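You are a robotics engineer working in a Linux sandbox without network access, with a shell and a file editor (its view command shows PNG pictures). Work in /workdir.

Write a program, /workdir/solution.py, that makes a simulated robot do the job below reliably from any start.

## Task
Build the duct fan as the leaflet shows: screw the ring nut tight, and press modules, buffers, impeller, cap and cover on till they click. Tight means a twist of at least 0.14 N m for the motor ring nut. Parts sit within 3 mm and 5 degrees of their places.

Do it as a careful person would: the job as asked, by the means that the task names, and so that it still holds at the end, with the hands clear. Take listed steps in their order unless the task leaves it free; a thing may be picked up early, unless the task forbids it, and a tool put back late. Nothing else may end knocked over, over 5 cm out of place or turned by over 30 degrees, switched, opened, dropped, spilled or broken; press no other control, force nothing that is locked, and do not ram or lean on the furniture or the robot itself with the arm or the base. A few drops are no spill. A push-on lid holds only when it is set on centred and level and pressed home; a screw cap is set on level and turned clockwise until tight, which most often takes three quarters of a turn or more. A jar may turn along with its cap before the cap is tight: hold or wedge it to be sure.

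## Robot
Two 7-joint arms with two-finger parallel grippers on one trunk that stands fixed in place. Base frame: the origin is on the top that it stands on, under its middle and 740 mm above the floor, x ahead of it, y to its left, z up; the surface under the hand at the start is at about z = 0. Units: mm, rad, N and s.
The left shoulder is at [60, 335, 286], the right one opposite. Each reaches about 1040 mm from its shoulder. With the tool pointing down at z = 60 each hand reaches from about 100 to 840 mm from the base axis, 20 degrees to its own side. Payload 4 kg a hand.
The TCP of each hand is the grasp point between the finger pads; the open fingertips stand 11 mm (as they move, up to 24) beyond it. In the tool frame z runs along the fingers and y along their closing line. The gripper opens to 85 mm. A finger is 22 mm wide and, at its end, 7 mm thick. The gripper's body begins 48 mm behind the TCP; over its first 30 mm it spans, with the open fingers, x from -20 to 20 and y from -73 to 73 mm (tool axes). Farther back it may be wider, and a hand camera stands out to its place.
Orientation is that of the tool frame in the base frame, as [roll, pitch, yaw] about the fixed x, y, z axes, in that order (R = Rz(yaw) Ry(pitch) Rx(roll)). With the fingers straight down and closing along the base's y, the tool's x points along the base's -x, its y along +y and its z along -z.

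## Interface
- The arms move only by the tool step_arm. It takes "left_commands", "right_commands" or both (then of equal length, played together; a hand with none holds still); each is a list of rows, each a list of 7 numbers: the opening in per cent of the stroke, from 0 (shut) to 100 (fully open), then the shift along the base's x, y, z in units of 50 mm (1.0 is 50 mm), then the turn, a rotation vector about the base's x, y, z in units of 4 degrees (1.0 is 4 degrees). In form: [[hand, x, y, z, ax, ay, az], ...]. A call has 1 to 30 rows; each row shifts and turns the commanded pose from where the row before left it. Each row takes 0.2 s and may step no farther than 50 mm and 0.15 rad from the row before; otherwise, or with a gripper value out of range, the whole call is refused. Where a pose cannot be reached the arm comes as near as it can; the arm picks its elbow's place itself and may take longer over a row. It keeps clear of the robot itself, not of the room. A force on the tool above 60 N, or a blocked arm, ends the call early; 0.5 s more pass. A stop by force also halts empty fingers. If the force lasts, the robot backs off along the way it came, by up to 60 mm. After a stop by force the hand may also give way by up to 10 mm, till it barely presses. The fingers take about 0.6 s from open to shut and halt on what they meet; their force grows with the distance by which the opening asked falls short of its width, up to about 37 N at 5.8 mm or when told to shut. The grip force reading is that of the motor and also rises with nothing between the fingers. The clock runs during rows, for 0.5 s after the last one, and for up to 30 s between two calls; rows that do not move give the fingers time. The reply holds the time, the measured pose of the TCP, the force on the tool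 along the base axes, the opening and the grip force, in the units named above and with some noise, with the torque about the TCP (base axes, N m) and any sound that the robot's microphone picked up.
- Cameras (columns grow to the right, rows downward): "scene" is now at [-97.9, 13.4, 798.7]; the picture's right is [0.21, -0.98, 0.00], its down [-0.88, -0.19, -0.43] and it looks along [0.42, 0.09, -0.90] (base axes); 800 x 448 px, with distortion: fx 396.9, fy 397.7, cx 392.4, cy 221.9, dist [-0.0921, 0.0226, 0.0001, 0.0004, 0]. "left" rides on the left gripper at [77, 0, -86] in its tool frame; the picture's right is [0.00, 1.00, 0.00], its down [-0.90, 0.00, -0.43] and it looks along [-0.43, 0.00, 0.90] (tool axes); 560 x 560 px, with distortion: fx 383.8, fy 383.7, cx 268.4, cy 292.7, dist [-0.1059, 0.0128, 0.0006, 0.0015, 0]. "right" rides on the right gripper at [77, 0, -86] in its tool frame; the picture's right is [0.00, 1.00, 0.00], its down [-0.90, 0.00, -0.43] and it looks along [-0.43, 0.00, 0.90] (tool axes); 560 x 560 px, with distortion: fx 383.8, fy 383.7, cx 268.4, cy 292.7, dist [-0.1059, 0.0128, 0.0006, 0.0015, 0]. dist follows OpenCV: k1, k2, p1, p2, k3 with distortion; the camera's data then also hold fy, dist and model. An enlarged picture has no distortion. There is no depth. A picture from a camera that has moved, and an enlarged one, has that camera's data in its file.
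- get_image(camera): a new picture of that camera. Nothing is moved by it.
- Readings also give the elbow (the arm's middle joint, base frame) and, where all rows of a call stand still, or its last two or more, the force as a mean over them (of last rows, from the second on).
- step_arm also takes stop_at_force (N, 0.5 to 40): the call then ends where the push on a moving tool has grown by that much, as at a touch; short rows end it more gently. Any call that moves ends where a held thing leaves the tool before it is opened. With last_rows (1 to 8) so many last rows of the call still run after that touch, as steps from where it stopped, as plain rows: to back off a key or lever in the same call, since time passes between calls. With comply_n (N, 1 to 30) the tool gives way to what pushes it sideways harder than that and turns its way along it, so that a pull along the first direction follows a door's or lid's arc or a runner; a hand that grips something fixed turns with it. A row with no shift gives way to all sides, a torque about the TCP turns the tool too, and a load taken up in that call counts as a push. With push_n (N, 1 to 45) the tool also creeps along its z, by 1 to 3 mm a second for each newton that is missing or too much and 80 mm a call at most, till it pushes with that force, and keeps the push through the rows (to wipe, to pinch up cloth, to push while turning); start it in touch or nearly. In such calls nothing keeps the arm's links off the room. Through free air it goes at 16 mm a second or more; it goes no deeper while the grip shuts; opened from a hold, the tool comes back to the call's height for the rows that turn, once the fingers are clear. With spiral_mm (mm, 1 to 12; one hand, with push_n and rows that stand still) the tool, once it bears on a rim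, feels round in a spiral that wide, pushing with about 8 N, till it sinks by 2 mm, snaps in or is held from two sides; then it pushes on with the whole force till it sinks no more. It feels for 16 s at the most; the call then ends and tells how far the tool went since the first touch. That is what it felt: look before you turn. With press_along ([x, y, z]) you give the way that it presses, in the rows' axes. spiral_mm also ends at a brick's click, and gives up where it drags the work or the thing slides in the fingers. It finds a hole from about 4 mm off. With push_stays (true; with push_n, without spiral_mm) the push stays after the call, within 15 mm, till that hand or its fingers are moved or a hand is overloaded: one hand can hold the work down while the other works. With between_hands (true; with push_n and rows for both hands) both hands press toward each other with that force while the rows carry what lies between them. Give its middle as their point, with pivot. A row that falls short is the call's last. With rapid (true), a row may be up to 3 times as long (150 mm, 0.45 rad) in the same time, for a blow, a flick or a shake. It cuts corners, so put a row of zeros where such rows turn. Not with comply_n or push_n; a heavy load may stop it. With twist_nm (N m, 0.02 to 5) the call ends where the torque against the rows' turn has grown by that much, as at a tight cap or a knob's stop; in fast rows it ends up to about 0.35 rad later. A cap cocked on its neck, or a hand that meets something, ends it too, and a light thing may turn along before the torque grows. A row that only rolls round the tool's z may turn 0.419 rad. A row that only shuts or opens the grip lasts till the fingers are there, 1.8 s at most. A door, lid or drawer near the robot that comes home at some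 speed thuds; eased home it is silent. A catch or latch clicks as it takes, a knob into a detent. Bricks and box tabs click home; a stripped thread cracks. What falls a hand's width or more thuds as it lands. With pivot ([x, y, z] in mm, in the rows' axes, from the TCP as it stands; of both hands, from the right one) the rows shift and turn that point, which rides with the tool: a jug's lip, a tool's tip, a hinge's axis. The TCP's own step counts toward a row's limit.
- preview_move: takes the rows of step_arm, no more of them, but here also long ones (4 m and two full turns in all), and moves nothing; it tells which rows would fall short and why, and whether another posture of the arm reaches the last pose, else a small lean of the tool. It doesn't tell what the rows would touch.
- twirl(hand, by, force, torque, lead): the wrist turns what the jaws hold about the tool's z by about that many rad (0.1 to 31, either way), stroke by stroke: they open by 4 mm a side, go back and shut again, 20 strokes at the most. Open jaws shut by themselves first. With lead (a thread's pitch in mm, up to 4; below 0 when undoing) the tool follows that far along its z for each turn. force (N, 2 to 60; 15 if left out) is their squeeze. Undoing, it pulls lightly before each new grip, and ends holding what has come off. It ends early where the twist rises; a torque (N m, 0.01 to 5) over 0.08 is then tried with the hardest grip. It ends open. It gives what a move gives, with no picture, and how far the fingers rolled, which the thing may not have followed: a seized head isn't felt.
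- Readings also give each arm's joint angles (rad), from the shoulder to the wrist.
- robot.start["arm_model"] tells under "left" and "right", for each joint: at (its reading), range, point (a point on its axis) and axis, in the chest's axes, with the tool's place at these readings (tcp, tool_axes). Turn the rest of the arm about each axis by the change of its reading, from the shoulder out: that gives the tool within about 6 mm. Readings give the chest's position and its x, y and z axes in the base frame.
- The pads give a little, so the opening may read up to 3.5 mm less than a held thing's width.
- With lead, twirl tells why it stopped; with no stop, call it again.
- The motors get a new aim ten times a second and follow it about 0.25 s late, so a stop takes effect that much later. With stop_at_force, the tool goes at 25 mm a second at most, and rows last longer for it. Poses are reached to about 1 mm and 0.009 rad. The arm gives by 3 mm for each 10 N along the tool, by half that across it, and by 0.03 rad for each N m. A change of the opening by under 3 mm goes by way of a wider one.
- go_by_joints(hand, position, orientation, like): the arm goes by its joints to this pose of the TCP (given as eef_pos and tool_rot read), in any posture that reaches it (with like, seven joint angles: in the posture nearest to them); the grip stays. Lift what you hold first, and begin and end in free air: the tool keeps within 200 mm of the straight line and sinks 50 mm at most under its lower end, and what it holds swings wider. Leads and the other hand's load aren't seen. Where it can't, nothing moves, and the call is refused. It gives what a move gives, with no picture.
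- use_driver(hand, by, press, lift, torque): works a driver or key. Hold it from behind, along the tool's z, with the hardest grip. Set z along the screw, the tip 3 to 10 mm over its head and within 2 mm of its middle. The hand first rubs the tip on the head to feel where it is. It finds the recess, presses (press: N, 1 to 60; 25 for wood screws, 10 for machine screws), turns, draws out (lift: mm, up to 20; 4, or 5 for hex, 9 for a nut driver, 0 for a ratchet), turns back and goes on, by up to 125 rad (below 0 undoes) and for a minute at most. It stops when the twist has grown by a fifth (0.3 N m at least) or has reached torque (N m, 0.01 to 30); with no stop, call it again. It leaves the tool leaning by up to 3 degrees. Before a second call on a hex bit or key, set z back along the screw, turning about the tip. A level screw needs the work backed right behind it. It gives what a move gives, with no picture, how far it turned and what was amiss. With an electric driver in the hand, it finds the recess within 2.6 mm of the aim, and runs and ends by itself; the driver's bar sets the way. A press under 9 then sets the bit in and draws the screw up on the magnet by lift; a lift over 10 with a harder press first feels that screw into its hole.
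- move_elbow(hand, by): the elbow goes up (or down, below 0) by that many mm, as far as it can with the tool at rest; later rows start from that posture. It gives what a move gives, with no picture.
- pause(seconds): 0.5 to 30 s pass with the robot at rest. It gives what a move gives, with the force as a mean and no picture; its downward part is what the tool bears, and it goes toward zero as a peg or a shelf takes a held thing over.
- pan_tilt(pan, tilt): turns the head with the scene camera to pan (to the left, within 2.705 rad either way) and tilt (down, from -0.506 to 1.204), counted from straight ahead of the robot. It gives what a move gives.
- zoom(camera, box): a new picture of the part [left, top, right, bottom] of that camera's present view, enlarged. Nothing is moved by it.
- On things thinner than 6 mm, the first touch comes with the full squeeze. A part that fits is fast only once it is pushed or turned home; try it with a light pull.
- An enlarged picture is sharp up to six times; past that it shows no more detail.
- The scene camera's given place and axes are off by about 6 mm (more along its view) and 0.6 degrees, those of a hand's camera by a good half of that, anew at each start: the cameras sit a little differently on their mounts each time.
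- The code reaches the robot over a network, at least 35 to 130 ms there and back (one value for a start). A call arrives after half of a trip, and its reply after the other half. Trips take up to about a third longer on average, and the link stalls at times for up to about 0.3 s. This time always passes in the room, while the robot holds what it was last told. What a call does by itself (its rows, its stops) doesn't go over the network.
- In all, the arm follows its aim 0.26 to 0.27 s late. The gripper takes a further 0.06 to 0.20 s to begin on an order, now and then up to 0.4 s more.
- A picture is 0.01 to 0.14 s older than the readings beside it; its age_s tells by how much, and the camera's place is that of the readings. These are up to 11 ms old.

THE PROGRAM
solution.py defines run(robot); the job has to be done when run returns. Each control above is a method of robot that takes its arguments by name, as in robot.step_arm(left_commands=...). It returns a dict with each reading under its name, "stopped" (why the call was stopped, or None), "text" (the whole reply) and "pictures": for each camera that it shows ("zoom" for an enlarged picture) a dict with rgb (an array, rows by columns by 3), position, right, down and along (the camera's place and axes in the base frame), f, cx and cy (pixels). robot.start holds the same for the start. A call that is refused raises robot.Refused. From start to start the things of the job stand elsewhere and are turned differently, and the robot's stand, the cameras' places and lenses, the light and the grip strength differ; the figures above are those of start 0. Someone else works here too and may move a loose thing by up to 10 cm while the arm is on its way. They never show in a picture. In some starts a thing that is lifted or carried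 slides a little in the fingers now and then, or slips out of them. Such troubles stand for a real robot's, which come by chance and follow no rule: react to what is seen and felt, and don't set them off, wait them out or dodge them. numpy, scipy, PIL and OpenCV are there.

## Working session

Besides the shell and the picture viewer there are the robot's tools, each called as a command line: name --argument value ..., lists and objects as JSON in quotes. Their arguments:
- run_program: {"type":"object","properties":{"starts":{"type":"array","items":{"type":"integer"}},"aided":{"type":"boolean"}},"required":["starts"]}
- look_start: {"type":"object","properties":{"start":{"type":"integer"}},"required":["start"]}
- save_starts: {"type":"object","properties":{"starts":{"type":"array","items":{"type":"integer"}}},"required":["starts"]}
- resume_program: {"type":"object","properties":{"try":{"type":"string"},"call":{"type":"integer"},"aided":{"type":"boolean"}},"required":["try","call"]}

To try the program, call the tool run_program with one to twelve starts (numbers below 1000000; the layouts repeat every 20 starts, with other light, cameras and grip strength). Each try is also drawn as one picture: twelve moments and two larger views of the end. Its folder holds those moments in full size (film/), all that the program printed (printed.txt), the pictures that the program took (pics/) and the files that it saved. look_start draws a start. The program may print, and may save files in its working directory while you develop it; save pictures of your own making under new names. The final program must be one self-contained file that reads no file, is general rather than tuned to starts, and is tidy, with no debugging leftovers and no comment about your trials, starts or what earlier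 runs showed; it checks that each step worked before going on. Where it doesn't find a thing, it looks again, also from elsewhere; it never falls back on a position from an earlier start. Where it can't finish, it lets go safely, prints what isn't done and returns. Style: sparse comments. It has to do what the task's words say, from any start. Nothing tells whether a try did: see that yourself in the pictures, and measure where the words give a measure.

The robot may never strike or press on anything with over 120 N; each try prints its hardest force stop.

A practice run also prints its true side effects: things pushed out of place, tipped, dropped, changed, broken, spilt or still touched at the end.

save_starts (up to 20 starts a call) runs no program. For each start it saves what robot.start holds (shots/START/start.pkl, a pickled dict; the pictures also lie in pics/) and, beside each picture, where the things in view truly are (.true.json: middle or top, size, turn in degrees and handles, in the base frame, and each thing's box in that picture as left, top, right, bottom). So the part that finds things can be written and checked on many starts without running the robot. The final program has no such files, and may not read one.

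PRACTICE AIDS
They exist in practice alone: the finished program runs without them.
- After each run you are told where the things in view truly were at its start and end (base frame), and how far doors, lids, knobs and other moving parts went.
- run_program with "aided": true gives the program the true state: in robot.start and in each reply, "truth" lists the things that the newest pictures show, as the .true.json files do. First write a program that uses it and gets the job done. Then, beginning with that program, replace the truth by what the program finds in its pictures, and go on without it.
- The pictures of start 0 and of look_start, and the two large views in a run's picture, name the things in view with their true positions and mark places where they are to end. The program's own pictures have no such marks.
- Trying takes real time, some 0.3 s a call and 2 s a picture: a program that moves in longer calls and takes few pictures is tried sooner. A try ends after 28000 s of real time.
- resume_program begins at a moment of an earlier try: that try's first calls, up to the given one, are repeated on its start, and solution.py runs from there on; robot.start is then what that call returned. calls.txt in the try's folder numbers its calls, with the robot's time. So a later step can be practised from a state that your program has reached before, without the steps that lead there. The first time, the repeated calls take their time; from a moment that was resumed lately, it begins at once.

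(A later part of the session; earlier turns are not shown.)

```bash
cd /workdir && wc -l src/*.py dev/*.py && cat src/a_geom.py src/b_models.py
```

```text
  197 src/a_geom.py
   97 src/b_models.py
  223 src/c_vision.py
  255 src/d_arm.py
   43 src/e_world.py
   74 dev/b.py
   51 dev/base0.py
   35 dev/base1.py
   24 dev/e1.py
   28 dev/e2.py
   26 dev/e3.py
   42 dev/e4.py
   15 dev/e5.py
   13 dev/e6.py
    6 dev/e6b.py
   24 dev/e7.py
   25 dev/e8.py
   20 dev/e9.py
   66 dev/ef.py
   14 dev/fake.py
   50 dev/g1.py
   15 dev/g2.py
   20 dev/g3.py
   30 dev/g4.py
   22 dev/g5.py
   36 dev/gather.py
   23 dev/kin0.py
   50 dev/kin1.py
   28 dev/lib.py
   13 dev/mont.py
   29 dev/t1.py
   11 dev/tcal.py
   12 dev/tpart.py
   26 dev/util.py
 1643 total
"""Builds the duct fan. Every part is found by eye, measured in the fingers and fitted by feel.

Lengths are in mm, angles in rad, poses are 4 x 4 matrices in the base frame.
"""
from dataclasses import dataclass
from functools import lru_cache
from itertools import combinations

import cv2
import numpy as np
from scipy.optimize import least_squares
from scipy.spatial.transform import Rotation

X, Y, Z = np.eye(3)
DEG = np.pi / 180


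class Trouble(Exception):
    """A step did not work out."""


# ---------------------------------------------------------------- geometry

def frame(position=(0, 0, 0), turn=(0, 0, 0)):
    """Poses from positions and rotation vectors."""
    position, turn = np.broadcast_arrays(np.asarray(position, float), np.asarray(turn, float))
    pose = np.zeros(position.shape[:-1] + (4, 4))
    pose[..., :3, :3] = Rotation.from_rotvec(np.array(turn).reshape(-1, 3)).as_matrix().reshape(turn.shape + (3,))
    pose[..., :3, 3] = position
    pose[..., 3, 3] = 1
    return pose


def about(axis, angles):
    return frame(turn=np.multiply.outer(angles, axis))


def spins(count, period=2 * np.pi):
    return about(Z, np.arange(count) * period / count)


def from_axes(position, axes):
    return frame(position, Rotation.from_matrix(np.array(axes, float).T).as_rotvec())


def products(*poses):
    """Every product of one pose from each of the sets."""
    result = np.eye(4)[None]
    for factor in poses:
        result = (result[:, None] @ np.reshape(factor, (1, -1, 4, 4))).reshape(-1, 4, 4)
    return result


inv = np.linalg.inv


def place(pose):
    return pose[..., :3, 3]


def carry(pose, points):
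    return points @ np.swapaxes(pose[..., :3, :3], -1, -2) + place(pose)[..., None, :]


def raised(pose, by):
    return frame(np.multiply.outer(by, Z)) @ pose


def rotation_of(pose):
    return Rotation.from_matrix(pose[..., :3, :3]).as_rotvec()


def length(v):
    return np.linalg.norm(v, axis=-1)


def unit(v):
    return v / (length(v)[..., None] + 1e-12)


def dot(a, b):
    return np.sum(a * b, -1)


def angle_between(a, b):
    return np.arccos(np.clip(dot(unit(a), unit(b)), -1, 1))


def angle_about(axis, a, b):
    return np.arctan2(dot(axis, np.cross(a, b)), dot(a, b) - dot(a, axis) * dot(b, axis))


def lean(pose):
    """How far the z axis of a pose is off the vertical, pointing up."""
    return angle_between(pose[..., :3, 2], Z)


def outline(size, count):
    """Points, tangents and outward normals round a circle (a radius) or a rectangle (two half sides)."""
    if np.isscalar(size):
        a = np.arange(count) * 2 * np.pi / count
        normal = np.c_[np.cos(a), np.sin(a), 0 * a]
        points = normal * size
    else:
        normal = np.repeat([X, Y, -X, -Y], count // 4, axis=0)
        along = np.tile(np.linspace(-0.85, 0.85, count // 4), 4)
        points = (normal + np.cross(Z, normal) * along[:, None]) * [*size, 0]
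    return points, np.cross(Z, normal), normal


def outside(size, x, y):
    return np.hypot(x, y) - size if np.isscalar(size) else np.maximum(abs(x) - size[0], abs(y) - size[1])


@dataclass
class Solid:
    """An upright cylinder or box, perhaps hollow. It `shows` all its edges, only a bright top, or nothing."""
    size: object
    low: float
    high: float
    hole: object = None
    at: tuple = (0, 0)
    shows: str = 'all'

    def distance(self, points):
        x, y, z = points[..., 0] - self.at[0], points[..., 1] - self.at[1], points[..., 2]
        side = outside(self.size, x, y)
        if self.hole is not None:
            side = np.maximum(side, -outside(self.hole, x, y))
        end = np.maximum(self.low - z, z - self.high)
        return np.hypot(np.maximum(side, 0), np.maximum(end, 0)) + np.minimum(np.maximum(side, end), 0)

    def corners(self):
        if np.isscalar(self.size):
            ring = outline(self.size, 16)[0]
        else:
            ring = np.array([(x, y, 0) for x in (-1, 0, 1) for y in (-1, 0, 1) if x or y]) * [*self.size, 0]
        return np.vstack([ring + [*self.at, z] for z in (self.low, self.high)])

    def edges(self, eyes, step):
        """Yields points on the edges, their tangents, and the way to the darker side where that is known."""
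        if self.shows == 'nothing':
            return
        top = self.shows == 'top'
        for size, sign in (self.size, 1), (self.hole, -1):
            if size is not None:
                points, tangents, normals = outline(size, 4 * max(4, round(1.6 * np.mean(size) / step)))
                for z in [self.high] if top else [self.low, self.high]:
                    yield points + [*self.at, z], tangents, normals * sign * top
        if not top:
            if np.isscalar(self.size):
                way = eyes[:, :2] - self.at
                spread = np.arccos(np.minimum(1, self.size / length(way)))
                a = np.arctan2(way[:, 1], way[:, 0]) + np.outer([-1, 1], spread)
                feet = self.size * np.stack([np.cos(a), np.sin(a), 0 * a], -1)[:, :, None]
            else:
                feet = np.array([(x, y, 0) for x in (-1, 1) for y in (-1, 1)]) * [*self.size, 0]
            for foot in feet:
                yield foot + [*self.at, 0] + np.outer(np.arange(self.low + step / 2, self.high, step), Z), Z, 0 * Z


class Shape:
    def __init__(self, *solids, step=None):
        self.solids = solids
        self.corners = np.vstack([solid.corners() for solid in solids])
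        self.middle = (self.corners.min(0) + self.corners.max(0)) / 2
        self.radius = length(self.corners - self.middle).max()
        self.step = step or self.radius / 12

    def distance(self, points):
        return np.min([solid.distance(points) for solid in self.solids], axis=0)

    def edges(self, eyes):
        """The edges as seen from each of the eyes, and which of their points the shape does not hide."""
        pieces = [np.broadcast_arrays(*piece, eyes[:, None])[:3]
                  for solid in self.solids for piece in solid.edges(eyes, self.step)]
        points, tangents, darker = (np.concatenate(column, 1) for column in zip(*pieces))
        steps = np.geomspace(1, self.radius, 9)[:, None]
        rays = points[:, :, None] + unit(eyes[:, None] - points)[:, :, None] * steps
        return points, tangents, darker, self.distance(rays).min(2) > -0.08


def clearance(things, points, cap=40.0):
    """Distance of each point from the nearest of the (shape, pose) things, up to a cap."""
    flat = points.reshape(-1, 3)
    result = np.full(len(flat), cap)
    for shape, pose in things:
        near = length(flat - carry(pose, shape.middle)[0]) < shape.radius + cap
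        if near.any():
            result[near] = np.minimum(result[near], shape.distance(carry(inv(pose), flat[near])))
    return result.reshape(points.shape[:-1])


def hidden(things, points, eye):
    """Whether one of the things is at each point or between it and the eye."""
    rays = points[:, None] + unit(eye - points)[:, None] * np.r_[0:12:2, 12:120:4][:, None]
    return clearance(things, rays, 1.0).min(1) < 0.4


# ---------------------------------------------------------------- the things

@dataclass
class Grip:
    """Pads `width` apart, centred on `centre`, with the fingertips `depth` beyond it."""
    width: float
    centre: tuple
    depth: float
    turns: np.ndarray


@dataclass
class Kind:
    """A part, with its origin under the middle of its foot."""
    name: str
    colour: str
    shape: Shape
    grip: Grip
    seats: list
    entry: float
    folds: int = 0
    spare_grips: tuple = ()
    reversible: bool = False
    clicks: bool = True


ROUND, ACROSS, ENDS = spins(24), spins(2), spins(2) @ about(Z, np.pi / 2)
BOARD_TOP, PLATE_TOP = 9, 68
PEGS = [(x, y) for x in (-66, 66) for y in (-66, 66)]


def module(name, colour, half, seat, *marks):
    shape = Shape(Solid((half, 9), 0, 22), *marks)
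    spare = Grip(18, (0, 0, 11), 5, ACROSS), Grip(2 * half, (0, 0, 11), 5, ENDS)
    return Kind(name, colour, shape, Grip(18, (0, 0, 15), 6, ACROSS), [seat], 74.2, 2, spare)


MOTOR = Kind('motor', 'dark',
             Shape(Solid(22, 0, 12.7), Solid(22, 12.7, 28.4), Solid(22, 28.4, 42), Solid(5.8, 42, 47), Solid(3, 47, 79)),
             Grip(6, (0, 0, 62), 11, ROUND), [frame((0, 0, 33))], 64,
             spare_grips=(Grip(44, (0, 0, 26), 10, ROUND),), clicks=False)
NUT = Kind('ring nut', 'dark', Shape(Solid(27.2, 0, 13, hole=7.8)),
           Grip(54.5, (0, 0, 8.5), 4, ROUND), [frame((0, 0, 65))], 80, reversible=True, clicks=False)
TERMINAL = module('terminal block', 'orange', 20, frame((67, 0, PLATE_TOP), Z * np.pi / 2),
                  *(Solid(3, 22, 23, at=(x, 0)) for x in (-12, 0, 12)))
HUMIDITY = module('humidity module', 'blue', 16, frame((0, -67, PLATE_TOP)), Solid(4.5, 22, 23))
TIMER = module('timer module', 'green', 24, frame((0, 67, PLATE_TOP)), Solid(4.5, 22, 23))
BUFFER = Kind('rubber buffer', 'dark', Shape(Solid(9, 0, 16, hole=3.7)),
              Grip(18, (0, 0, 12), 5, ROUND), [frame((*peg, PLATE_TOP)) for peg in PEGS], 79,
              spare_grips=(Grip(18, (0, 0, 8), 3, ROUND),), reversible=True)
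IMPELLER = Kind('impeller', 'teal', Shape(Solid(19, 0, 24, hole=3.2), Solid(44, 0, 13, hole=19, shows='nothing')),
                Grip(38, (0, 0, 19.5), 4.5, ROUND), [frame((0, 0, 80))], 112)
CAP = Kind('shaft cap', 'red', Shape(Solid(12, 0, 12), Solid(9, 12, 16)),
           Grip(24, (0, 0, 8), 4, ROUND), [frame((0, 0, 104))], 112)
RING = Kind('air guide ring', 'dark', Shape(Solid(50.5, 0, 38, hole=47)),
            Grip(3.5, (0, 48.75, 32), 6, ROUND), [frame((0, 0, PLATE_TOP))], 72.5, reversible=True, clicks=False)
COVER = Kind('cover', 'white', Shape(Solid((86, 86), 0, 58), Solid(22, 58, 72)),
             Grip(44, (0, 0, 66), 5.5, ROUND), [frame((0, 0, PLATE_TOP))], 73.3, 4)
ORDER = MOTOR, NUT, TERMINAL, HUMIDITY, TIMER, BUFFER, IMPELLER, CAP, RING, COVER

HOUSING = Shape(Solid((86, 86), 0, PLATE_TOP, hole=46.85, shows='nothing'),
                Solid((82.4, 82.4), PLATE_TOP, 73.3, (80.3, 80.3), shows='top'),
                Solid(52.97, PLATE_TOP, 72.5, 50.85, shows='top'),
                Solid(25.46, 0, 63.9, 22.13, shows='top'),
                Solid((11.77, 22.64), PLATE_TOP, 74.2, (9.33, 20.27), (67, 0), 'top'),
                Solid((18.54, 11.77), PLATE_TOP, 74.2, (16.29, 9.33), (0, -67), 'top'),
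                Solid((26.53, 11.77), PLATE_TOP, 74.2, (24.28, 9.33), (0, 67), 'top'),
                *(Solid(3.15, PLATE_TOP, 78.7, at=peg, shows='top') for peg in PEGS), step=5)
CRADLE = Shape(*(Solid((26, 26), 0, PLATE_TOP, at=(x, y)) for x in (-73, 73) for y in (-73, 73)))
BOARD = Solid((180, 450), -50, BOARD_TOP, at=(50, 0))
BENCH = Shape(BOARD, Solid((1500, 1500), -100, 0))
ROOM = Shape(Solid((1000, 1500), 0, 1500, hole=(900, 670), at=(-430, 0)),
             Solid((110, 250), 0, 270, at=(355, 0)))
MAST = Shape(Solid(47, 0, 70), Solid(20, 0, 900))
MAST_BRACKET = Shape(Solid((80, 24), 0, 130))


def tip(width):
    """How far the fingertips stand beyond the TCP at an opening."""
    return 11 + (np.sqrt(57.1 ** 2 - (width / 2 - 4.9) ** 2) - 43) * 13 / 13.9


@lru_cache(None)
def fingers(width):
    end = tip(width)
    blocks = [(11, 0, 7.5, 37.5, 0), (11, 7.5, 15, 37.5, 7), (19.5, 0, 33, 57, 36)]
    return Shape(Solid((20, 73), -100, -48),
                 *(Solid((half, (far - near) / 2), end - back, end - front, at=(0, side * (width + near + far) / 2))
                   for half, near, far, back, front in blocks for side in (-1, 1)))


WRIST = Shape(Solid(38, -170, -100), Solid(42, -260, -215), Solid((18, 14), -121, -83, at=(82, 0)),
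              Solid((19, 46), -168, -142, at=(54, 0)), Solid((14, 15), -125, -82, at=(-43, 0)))
DOWN = about(Y, np.pi)
CLUTTER = 100  # no loose part stands higher
```

```bash
cd /workdir && cat src/c_vision.py
```

```text
# ---------------------------------------------------------------- pictures

def camera_pose(picture):
    return from_axes(picture['position'], [picture[axis] for axis in ('right', 'down', 'along')])


def ball(centre, radius):
    return centre + radius * np.vstack([outline(1.0, 8)[0], Z * 0.7, -Z * 0.7])


def sample(image, pixels):
    return cv2.remap(image, pixels.astype(np.float32), None, cv2.INTER_LINEAR, borderMode=cv2.BORDER_REPLICATE)


class View:
    """A picture without distortion. The things in `screens` may hide what is looked at."""

    def __init__(self, rgb, pose, f, centre):
        self.rgb, self.pose, self.f, self.centre = rgb, pose, f, np.array(centre, float)
        self.log = np.log(rgb.astype(np.float32) + 14)
        self.screens = []
        self.smooth = lru_cache(None)(lambda sigma: cv2.GaussianBlur(self.log, (0, 0), sigma))

    @property
    def eye(self):
        return place(self.pose)

    def project(self, points):
        seen = (points - self.eye) @ self.pose[:3, :3]
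        return self.centre + self.f * seen[..., :2] / seen[..., 2:]

    def ray(self, pixels):
        flat = (pixels - self.centre) / self.f
        return unit(flat @ self.pose[:3, :2].T + self.pose[:3, 2])

    def at_height(self, pixels, z):
        ray = self.ray(pixels)
        return self.eye + ray * ((z - self.eye[2]) / ray[..., 2])[..., None]

    def scale(self, point):
        """Pixels per mm at a point."""
        return self.f / dot(point - self.eye, self.pose[:3, 2])

    def holds(self, pixels):
        return ((pixels > 3) & (pixels < np.array(self.rgb.shape[1::-1]) - 4)).all(-1)

    def edges(self, shape, poses):
        """For each pose: edge points, their pixels, the normals there, the side that is darker, and what is in sight."""
        points, tangents, darker, shown = shape.edges(carry(inv(poses), self.eye[None])[:, 0])
        pixels = self.project(carry(poses, points))
        normals = unit(self.project(carry(poses, points + 0.1 * tangents)) - pixels)[..., ::-1] * [1, -1]
        polarity = np.sign(dot(self.project(carry(poses, points + 0.1 * darker)) - pixels, normals))
        return points, pixels, normals, polarity, shown

    def match(self, shape, poses, reach, grain=None):
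        """How well the edges of each pose show in the picture when shifted by up to `reach` mm.

        Gives the scores by shift, and the shifts in pixels.
        """
        grain = grain or shape.radius / 22
        pitch = max(1.0, grain * self.scale(carry(poses[0], shape.middle)[0]))
        _, pixels, normals, polarity, shown = self.edges(shape, poses)
        shown &= self.holds(pixels)
        span = int(np.ceil(reach * self.scale(carry(poses[0], shape.middle)[0]) / pitch))
        low = pixels.min((0, 1)) - (span + 2) * pitch
        cells = np.round((pixels - low) / pitch).astype(int)
        grid = low + pitch * np.stack(np.meshgrid(*map(np.arange, cells.max((0, 1)) + span + 3)), -1)
        image = sample(self.smooth(round(max(0.6, 0.55 * pitch), 1)), grid)
        down, right = np.gradient(image, axis=(0, 1))
        responses = []
        for a in np.arange(12) * np.pi / 12:
            across, along = right * np.cos(a) + down * np.sin(a), down * np.cos(a) - right * np.sin(a)
            strength = np.maximum(length(across) - 1.5 * length(along), 0) * self.holds(grid)
            strength = (strength / (strength + 0.06)).astype(np.float32)
            responses.append([strength, strength * (across.sum(2) < 0), strength * (across.sum(2) > 0)])
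        responses = np.array([[cv2.GaussianBlur(r, (0, 0), 0.8) for r in trio] for trio in responses])
        windows = np.lib.stride_tricks.sliding_window_view(responses, (2 * span + 1,) * 2, axis=(2, 3))
        turn = np.round(np.arctan2(normals[..., 1], normals[..., 0]) * 12 / np.pi).astype(int) % 24
        sides = (polarity * np.where(turn < 12, 1, -1)).astype(int)
        scores = [(windows[t[s] % 12, side[s], c[s, 1] - span, c[s, 0] - span].sum(0) - 0.1 * s.sum()) / len(s)
                  for t, side, c, s in zip(turn, sides, cells, shown)]
        shifts = np.stack(np.meshgrid(*[np.arange(-span, span + 1) * pitch] * 2), -1)
        return np.reshape(scores, (len(poses), -1)), shifts.reshape(-1, 2)

    def nearest_edges(self, pixels, normals, polarity, reach, sigma):
        """How far along each normal the picture has an edge, and how clear it is."""
        t = np.arange(-int(2 * reach / sigma) - 3, int(2 * reach / sigma) + 4) * sigma / 2
        lines = pixels[:, None] + t[:, None] * normals[:, None]
        aside = normals[:, None, ::-1] * [1, -1] * 2 * sigma
        profile = sum(sample(self.smooth(sigma), lines + k * aside) for k in (-1, 0, 1)) / 3
        slope, t = profile[:, 4:] - profile[:, :-4], t[2:-2]
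        strength = length(slope) * (polarity[:, None] * slope.sum(2) <= 0)
        before, middle, after = strength[:, :-2], strength[:, 1:-1], strength[:, 2:]
        peaks = middle * ((middle >= before) & (middle > after))
        best = np.arange(len(pixels)), np.argmax(peaks / (peaks + 0.25) * np.exp(-(t[1:-1] / reach) ** 2), axis=1)
        vertex = (before - after)[best] / (2 * (before - 2 * middle + after)[best] - 1e-9)
        return t[1:-1][best[1]] + np.clip(vertex, -1, 1) * sigma / 2, peaks[best] ** 2 / (peaks[best] ** 2 + 0.07 ** 2)


@dataclass
class Fit:
    pose: np.ndarray
    support: float
    evidence: float


FREE = np.array([20, 20, 20, 0.5, 0.5, 0.5])


def fit(shape, pose, views, reaches, slack=FREE, axes=np.eye(4)):
    """Moves the pose until the shape's edges lie on those in the views, sought within each reach in turn.

    `slack` is how far the pose is expected to shift and turn, along and about the given axes.
    """
    moved = np.zeros(6)
    free = [None] * len(views)
    for turn, reach in enumerate(reaches):
        middle = carry(pose, shape.middle)[0]
        normal_matrix, pull, agreement = np.diag(1 / np.square(slack)), -moved / np.square(slack), []
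        for index, view in enumerate(views):
            points, pixels, normals, polarity, shown = (a[0] for a in view.edges(shape, pose[None]))
            points = carry(pose, points)
            if turn in (0, len(reaches) // 2):
                free[index] = ~hidden(view.screens, points, view.eye)
            use = shown & free[index] & view.holds(pixels)
            if use.sum() < 8:
                continue
            points, pixels, normals, scale = points[use], pixels[use], normals[use], view.scale(middle)
            sigma = round(max(0.8, 0.12 * scale, reach * scale / 10), 1)
            offset, clear = view.nearest_edges(pixels, normals, polarity[use], max(2.0, reach * scale), sigma)
            weight = clear / (1 + (offset / max(0.8, 0.45 * reach * scale)) ** 2) ** 2
            rates = np.stack([dot(view.project(points + 0.01 * a) - pixels, normals) for a in np.eye(3)], -1) / 0.01
            rates = np.c_[rates @ axes[:3, :3], np.cross(points - middle, rates) @ axes[:3, :3]] / scale
            trust = weight / (0.5 + 0.5 * reach) ** 2
            normal_matrix += rates.T @ (rates * trust[:, None])
            pull += rates.T @ (trust * offset / scale)
            agreement.append(weight)
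            view.dbg = pixels, weight  # DEV
        step = np.linalg.solve(normal_matrix, pull)
        moved += step
        pose = frame(middle + axes[:3, :3] @ step[:3], axes[:3, :3] @ step[3:]) @ frame(-middle) @ pose
    if len(agreement) < len(views):
        return Fit(pose, 0.0, -np.inf)
    return Fit(pose, min(a.mean() for a in agreement), sum((a - 0.3).sum() for a in agreement))


def crossing(views, pixels):
    """The point nearest to the rays through one pixel of each view."""
    across = [np.eye(3) - np.outer(ray, ray) for ray in map(View.ray, views, pixels)]
    return np.linalg.solve(sum(across), sum(a @ view.eye for a, view in zip(across, views)))


def search(shape, poses, views, reach, tries=6, slack=FREE, grain=None):
    """Fits the shape from the most promising of the poses, each sought within `reach` mm; best fit first."""
    middles = carry(poses, shape.middle)[:, 0]
    scores, seen = 0, []
    for view in views:
        by_shift, shifts = view.match(shape, poses, reach, grain)
        scores = scores + by_shift.max(1)
        seen.append(view.project(middles) + shifts[by_shift.argmax(1)])
    size = grain or shape.radius / 22
    fits = []
    for index in np.argsort(-scores)[:tries]:
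        pixels = [pixel[index] for pixel in seen]
        found = crossing(views, pixels) if len(views) > 1 else views[0].at_height(pixels[0], middles[index, 2])
        reaches = np.geomspace(3.5 * size, 0.6, 9)
        fits.append(fit(shape, frame(found - middles[index]) @ poses[index], views, reaches, slack))
    return sorted(fits, key=lambda f: -f.evidence)


def calibrate(views, housing):
    """From several views of the housing: the correction to the camera's mount, and the housing's pose."""
    starts = products(raised(housing, np.array([-10, -5, 0, 5, 10])), about(Z, np.array([-1, 0, 1]) * DEG))
    fits = [search(HOUSING, starts, [view], 16, 2, [5, 5, 5, 0.01, 0.01, 0.01], 0.6)[0] for view in views]
    seen = [(view, f.pose) for view, f in zip(views, fits) if f.support > 0.4]
    if len(seen) < 3:
        raise Trouble('the housing is not seen clearly')
    marks = np.vstack([outline(80.0, 8)[0], 0 * Z]) + 72 * Z

    def unknowns(x):
        return frame(x[:3], x[3:6] / 1000), housing @ frame(x[6:9], Z * x[9] / 1000)

    def misfit(x):
        correction, pose = unknowns(x)
        errors = [view.project(carry(view.pose @ inv(view.pose @ correction) @ pose, marks))
                  - view.project(carry(found, marks)) for view, found in seen]
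        return np.r_[np.ravel(errors), x[:6] / 15, x[8] / 1.5]

    solution = least_squares(misfit, np.zeros(10), loss='soft_l1')
    calibrate.dbg = solution, fits  # DEV
    return unknowns(solution.x)


def postures(kind):
    """The ways a part may lie, in groups, the upright ones first."""
    if kind.folds:
        tips = frame(turn=np.array([0 * X, X, -X, Y, -Y]) * 17 * DEG)[:1 if kind is COVER else 5]
        groups = [products(spins(18, 2 * np.pi / kind.folds), tips)]
        if kind is not COVER:
            groups += [products(spins(18, np.pi), about(axis, angle))
                       for axis, angle in ((X, np.pi / 2), (X, -np.pi / 2), (Y, np.pi / 2), (Y, -np.pi / 2), (X, np.pi))]
        return groups
    groups = [frame(turn=np.vstack([0 * X, outline(17 * DEG, 8)[0]])), products(spins(12, np.pi), about(Y, np.pi / 2))]
    if not kind.reversible:
        groups += [products(spins(12, np.pi), about(Y, -np.pi / 2)), about(X, [np.pi])]
    return groups


def resting(shape, poses, spot):
    """The poses, moved so that the shape's middle is over the spot and its lowest point level with it."""
    middles = carry(poses, shape.middle)[..., 0, :]
    lowest = carry(poses, shape.corners)[..., 2].min(-1)
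    return frame(spot - middles * [1, 1, 0] - np.multiply.outer(lowest, Z)) @ poses


def recognise(kind, spot, views):
    """The best fit of a part that lies near the spot."""
    fits = [search(kind.shape, resting(kind.shape, group, spot), views, 14, 2 if index else 4)[0]
            for index, group in enumerate(postures(kind))]
    recognise.dbg = fits  # DEV
    return max(fits, key=lambda f: f.evidence)
```

```bash
cd /workdir && cat src/d_arm.py src/e_world.py
```

```text
# ---------------------------------------------------------------- the robot

class Chain:
    """Kinematics of an arm with its elbow up."""

    def __init__(self, model, chest):
        self.zero, self.limits = np.array(model['at']), np.array(model['range'])
        self.points, self.axes = np.array(model['point']) + chest, unit(np.array(model['axis'], float))
        self.tool = from_axes(np.add(model['tcp'], chest), model['tool_axes'])
        self.shoulder = self.points[1]
        self.upper, self.fore, self.hand = length(np.diff([*self.points[1::2], place(self.tool)], axis=0))

    def forward(self, angles):
        """The tool poses, and the points and axes of the joints."""
        pose, points, axes = np.tile(np.eye(4), (len(angles), 1, 1)), [], []
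        for point, axis, angle in zip(self.points, self.axes, (angles - self.zero).T):
            points.append(carry(pose, point[None])[:, 0])
            axes.append(pose[:, :3, :3] @ axis)
            pose = pose @ frame(point, np.outer(angle, axis)) @ frame(-point)
        return pose @ self.tool, np.stack(points, 1), np.stack(axes, 1)

    def inverse(self, poses):
        """The joint angles, and how far they stay from their limits (below 0 when out of reach)."""
        wrist = place(poses) - self.hand * poses[:, :3, 2]
        span = wrist - self.shoulder
        far = length(span)
        q = np.zeros((len(poses), 7))
        q[:, 0] = np.arctan2(span[:, 1], span[:, 0]) * self.axes[0, 2]
        q[:, 3] = np.arccos(np.clip((far ** 2 - self.upper ** 2 - self.fore ** 2) / (2 * self.upper * self.fore),
                                    -0.95, 0.98))
        q[:, 1] = np.arccos(span[:, 2] / far) - np.arcsin(np.clip(self.fore * np.sin(q[:, 3]) / far, -1, 1))
        q[:, 5] = 1
        used = [0, 1, 3]
        for _ in range(4):
            _, points, axes = self.forward(q)
            rates = np.cross(axes[:, used], points[:, 5:6] - points[:, used])
            step = np.linalg.solve(rates @ rates.transpose(0, 2, 1) + 100 * np.eye(3),
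                                   rates @ (wrist - points[:, 5])[..., None])
            q[:, used] += np.clip(step[..., 0], -0.5, 0.5)
        for joint, column in (4, 2), (5, 2), (6, 0):
            now, points, axes = self.forward(q)
            q[:, joint] += angle_about(axes[:, joint], now[:, :3, column], poses[:, :3, column])
        margin = np.minimum(q - self.limits[:, 0], self.limits[:, 1] - q)
        margin[:, 6] -= 0.2
        return q, np.where(length(points[:, 5] - wrist) < 3, margin.min(1), -1)


class Link:
    """The robot, with its latest readings and what it has heard."""

    def __init__(self, robot):
        self.robot, self.state, self.clicks = robot, dict(robot.start), 0

    def call(self, name, **arguments):
        try:
            reply = getattr(self.robot, name)(**arguments)
        except self.robot.Refused as refusal:
            raise Trouble(f'{name} was refused: {refusal}') from None
        self.state.update(reply)
        self.clicks += any(line.startswith('heard') and ('snap' in line or 'click' in line)
                           for line in reply['text'].splitlines())
        return reply


class Camera:
    def __init__(self, link, name):
        self.link, self.name = link, name
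        self.lens = link.state['pictures'][name]
        self.correction = np.eye(4)

    def zoom(self, pose, points):
        """An enlarged picture of the points, from the camera that stands at the pose."""
        height, width = self.lens['rgb'].shape[:2]
        seen = carry(inv(pose), points)
        flat = np.clip(seen[:, :2] / np.maximum(seen[:, 2:], 1), -1.3, 1.3)
        pixels = flat * (1 + self.lens['dist'][0] * dot(flat, flat))[:, None] * self.lens['f']
        pixels += self.lens['cx'], self.lens['cy']
        size = np.array([width, height])
        half = size / 2 * np.clip((np.ptp(pixels, axis=0) / size).max(), 1 / 6, 1)
        middle = np.clip((pixels.min(0) + pixels.max(0)) / 2, half, size - half)
        box = np.r_[middle - half, middle + half].round().astype(int).tolist()
        picture = self.link.call('zoom', camera=self.name, box=box)['pictures']['zoom']
        return View(picture['rgb'], camera_pose(picture) @ self.correction, picture['f'], (picture['cx'], picture['cy']))


class Arm:
    def __init__(self, link, side, world):
        self.link, self.side, self.world = link, side, world
        self.chain = Chain(link.state['arm_model'][side], np.array(link.state['chest position']))
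        self.camera = Camera(link, side)
        self.mount = inv(self.pose) @ camera_pose(self.camera.lens)
        self.asked = 85.0
        self.load = None
        self.calibrated = False

    def read(self, name):
        return np.array(self.link.state[f'{self.side}_{name}'], float)

    @property
    def pose(self):
        return frame(self.read('eef_pos'), Rotation.from_euler('xyz', self.read('tool_rot')).as_rotvec())

    @property
    def opening(self):
        return float(np.clip(self.read('opening').round(), 0, 85))

    def outline(self, width=None):
        """Points on the hand and on what it holds, in the tool frame."""
        points = [fingers(self.opening if width is None else width).corners, WRIST.corners]
        if self.load:
            points.append(carry(self.load.pose, self.load.kind.shape.corners))
        return np.vstack(points)

    def obstacles(self, *without):
        return self.world.obstacles(self, without)

    def room_for_links(self, angles):
        points = self.chain.forward(angles)[1]
        along = np.linspace(points[:, 3], points[:, 5], 5, axis=1)
        along = np.concatenate([along, (points[:, 1:2] + points[:, 3:4]) / 2], axis=1)
        return clearance(self.world.tall(self), along, 100.0).min(1) - 52

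    def assess(self, poses):
        """Joint angles for the poses and a cost of being there, infinite where the arm can't."""
        angles, margin = self.chain.inverse(poses)
        possible = (margin > 0.03) & (self.room_for_links(angles) > 5)
        return angles, np.where(possible, 8 * np.maximum(0.4 - margin, 0), np.inf)

    def effort(self, angles):
        return abs(angles - self.read('joint angles')).max(1)

    def play(self, steps, **options):
        """Runs rows of (shift, turn); tells whether they ran to their end."""
        rows = np.c_[np.full(len(steps), self.asked / 0.85), np.array(steps) / np.repeat([50, 4 * DEG], 3)]
        rows[:, 0] = rows[:, 0].clip(0, 100)
        for first in range(0, len(rows), 30):
            reply = self.link.call('step_arm', **{f'{self.side}_commands': rows[first:first + 30].tolist()}, **options)
            if reply['stopped']:
                return False
        return True

    def way_to(self, pose):
        return np.r_[place(pose) - place(self.pose), rotation_of(pose @ inv(self.pose))]

    def glide(self, pose):
        way = self.way_to(pose)
        t = np.linspace(0, 1, 1 + int(np.ceil(max(2, length(way[:3]) / 22, length(way[3:]) / 0.075))))
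        return self.play(np.outer(np.diff(t ** 3 * (10 - 15 * t + 6 * t * t)), way))

    def feel(self, pose, force, step=4.0):
        """Moves slowly towards the pose; tells whether it got there without a touch."""
        way = self.way_to(pose)
        count = int(np.ceil(max(1, length(way[:3]) / step, length(way[3:]) / 0.04)))
        return self.play([way / count] * count, stop_at_force=force)

    def settle(self, pose):
        for _ in range(5):
            self.glide(pose)
            way = self.way_to(pose)
            if length(way[:2]) < 0.3 and length(way[3:]) < 0.01:
                break

    def rest(self, rows, **options):
        return self.play(np.zeros((rows, 6)), **options)

    def open(self, width):
        width = min(width, 85.0)
        if width != self.asked:
            self.asked = width
            self.rest(1)

    def travel(self, goal):
        """Goes through free air to the pose, rising or drawing the arm in where the direct way is blocked."""
        start, here = self.read('joint angles'), self.pose
        end = self.chain.inverse(goal[None])[0][0]
        drawn_in = self.chain.forward(np.array([(q[0], 0.15, 0, 1.7, 0, np.pi - 1.85, q[6]) for q in (start, end)]))[0]
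        stops = np.array([here, raised(here, 90), *drawn_in, raised(goal, 90), goal])
        angles, cost = self.assess(stops)
        angles[0] = start
        points, things = self.outline(), self.obstacles()

        @lru_cache(None)
        def room_on(first, second):
            path = np.linspace(angles[first], angles[second], 24)
            swept = carry(self.chain.forward(path)[0], points)
            room = np.minimum(clearance(things, swept).min(1), self.room_for_links(path))
            lowest = swept[..., 2].min(1)
            if np.isinf(cost[second]) or lowest.min() < min(CLUTTER + 10, lowest[0], lowest[-1]) - 12:
                return -np.inf
            return np.inf if room.min() > room[0] - 1 and room[-1] > 5 else room.min()

        routes = [(0, *by_way_of, 5) for count in range(5) for by_way_of in combinations(range(1, 5), count)]
        route = next((route for margin in (20, 10, 2) for route in routes
                      if all(room_on(*leg) > margin for leg in zip(route, route[1:]))), None)
        if route is None:
            raise Trouble('there is no free way')
        for index in route[1:]:
            self.link.call('go_by_joints', hand=self.side, position=place(stops[index]).tolist(),
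                           orientation=Rotation.from_matrix(stops[index, :3, :3]).as_euler('xyz').tolist(),
                           like=angles[index].tolist())

    def zoom(self, points):
        view = self.camera.zoom(self.pose @ self.mount @ self.camera.correction, points)
        view.screens = [(fingers(self.opening), self.pose)]
        return view

    def view(self, target, radius, earlier=(), distance=205, turned=0.0, slant=(0, 35 * DEG)):
        """Looks at a ball round the target, from a side that the earlier views have not shown.

        The camera is also `turned` at least that far from each of them; `slant` bounds the
        angle between its line of sight and the vertical.
        """
        distance = max(distance, 3.3 * radius)
        aside = max(0.0, 0.5 - np.arcsin(radius / distance))
        aims = unit(np.array([(np.tan(a), -0.23, 1) for a in (-aside, 0, aside)]))
        aims = np.vstack([aims * distance * far for far in (1, 1.3, 1.7)])
        leans = frame(turn=np.array([0 * X, X, -X, Y, -Y, 1.7 * X, -1.7 * X]) * 20 * DEG)
        level = frame(target, Z * angle_about(Z, Y, self.pose[:3, 1]))
        cameras = products(level, spins(12), leans, DOWN, frame(turn=rotation_of(self.mount)), frame(-aims))
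        poses, sight = cameras @ inv(self.mount), place(cameras) - target
        angles, cost = self.assess(poses)
        cost += 0.7 * self.effort(angles) + 0.8 * lean(poses @ DOWN) + 3 * (length(sight) / distance - 1)
        cost += 10 * abs(angle_between(sight, Z) - np.clip(angle_between(sight, Z), *slant))
        for view in earlier:
            cost += 12 * np.maximum(33 * DEG - angle_between(sight, view.eye - target), 0)
            cost += 3 * np.maximum(turned - length(rotation_of(inv(view.pose) @ cameras)), 0)
        best = np.argsort(cost)[:250]
        poses, sight, cost = poses[best], sight[best], cost[best]
        things, body = self.obstacles(), carry(poses, self.outline())
        cost[(clearance(things, body).min(1) < 15) | (body[..., 2].min(1) < CLUTTER)] = np.inf
        around = target + outline(0.6 * radius, 6)[0]
        lines = around[:, None] + unit(sight)[:, None, None] * np.arange(radius, distance, 8)[:, None]
        cost += 4 * (clearance(things, lines, 2.0).min(2) < 0).mean(1)
        self.first_way(poses, cost)
        return self.zoom(ball(target, radius))

    def first_way(self, poses, cost):
        """Travels to the cheapest of the poses that it can get to, and gives its index."""
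        for index in np.argsort(cost)[:12]:
            if not np.isfinite(cost[index]):
                break
            try:
                self.travel(poses[index])
                return index
            except Trouble:
                continue
        raise Trouble(f'the {self.side} arm cannot get there')

    def park(self):
        if length(place(self.pose) - place(self.world.home(self))) > 30:
            poses = self.world.home(self) @ spins(12)
            angles, cost = self.assess(poses)
            self.first_way(poses, cost + abs(angles[:, 6]) / 2 + self.effort(angles))


# ---------------------------------------------------------------- the workplace

@dataclass(eq=False)
class Part:
    kind: Kind
    pose: np.ndarray


class World:
    """What is known of where things are."""

    def __init__(self, link):
        self.link = link
        self.bench = None
        self.housing = None
        self.loose, self.fitted = [], []
        self.arms = [Arm(link, side, self) for side in ('left', 'right')]

    def other(self, arm):
        return self.arms[arm is self.arms[0]]

    def home(self, arm):
        """A resting pose out of the cameras' and the other arm's way, with the upper arm upright."""
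        shoulder = arm.chain.shoulder * [1, 1, 0]
        aside = np.sign(shoulder[1]) * 420 + place(self.bench)[1]
        way = unit(np.array([330, aside, 0]) - shoulder)
        return frame(shoulder + 320 * way + 390 * Z, Z * (np.arctan2(way[1], way[0]) + np.pi)) @ DOWN

    def tall(self, arm):
        """What the links of the arm could meet."""
        other = self.other(arm)
        hand = place(other.pose)
        columns = Shape(Solid(50, 0, 760, at=other.chain.shoulder[:2]), Solid(50, 0, 340, at=arm.chain.shoulder[:2]),
                        Solid(100, hand[2] - 30, 760, at=hand[:2]))
        return [(columns, np.eye(4)), (MAST, np.eye(4)), (ROOM, self.bench)]

    def obstacles(self, arm, without=()):
        things = self.tall(arm) + [(MAST_BRACKET, about(Z, self.link.state['head pan, tilt'][0])),
                                   (BENCH, self.bench), (CRADLE, self.bench), (HOUSING, self.housing)]
        things += [(part.kind.shape, self.housing @ part.pose) for part in self.fitted]
        return things + [(part.kind.shape, part.pose) for part in self.loose if part not in without]
```

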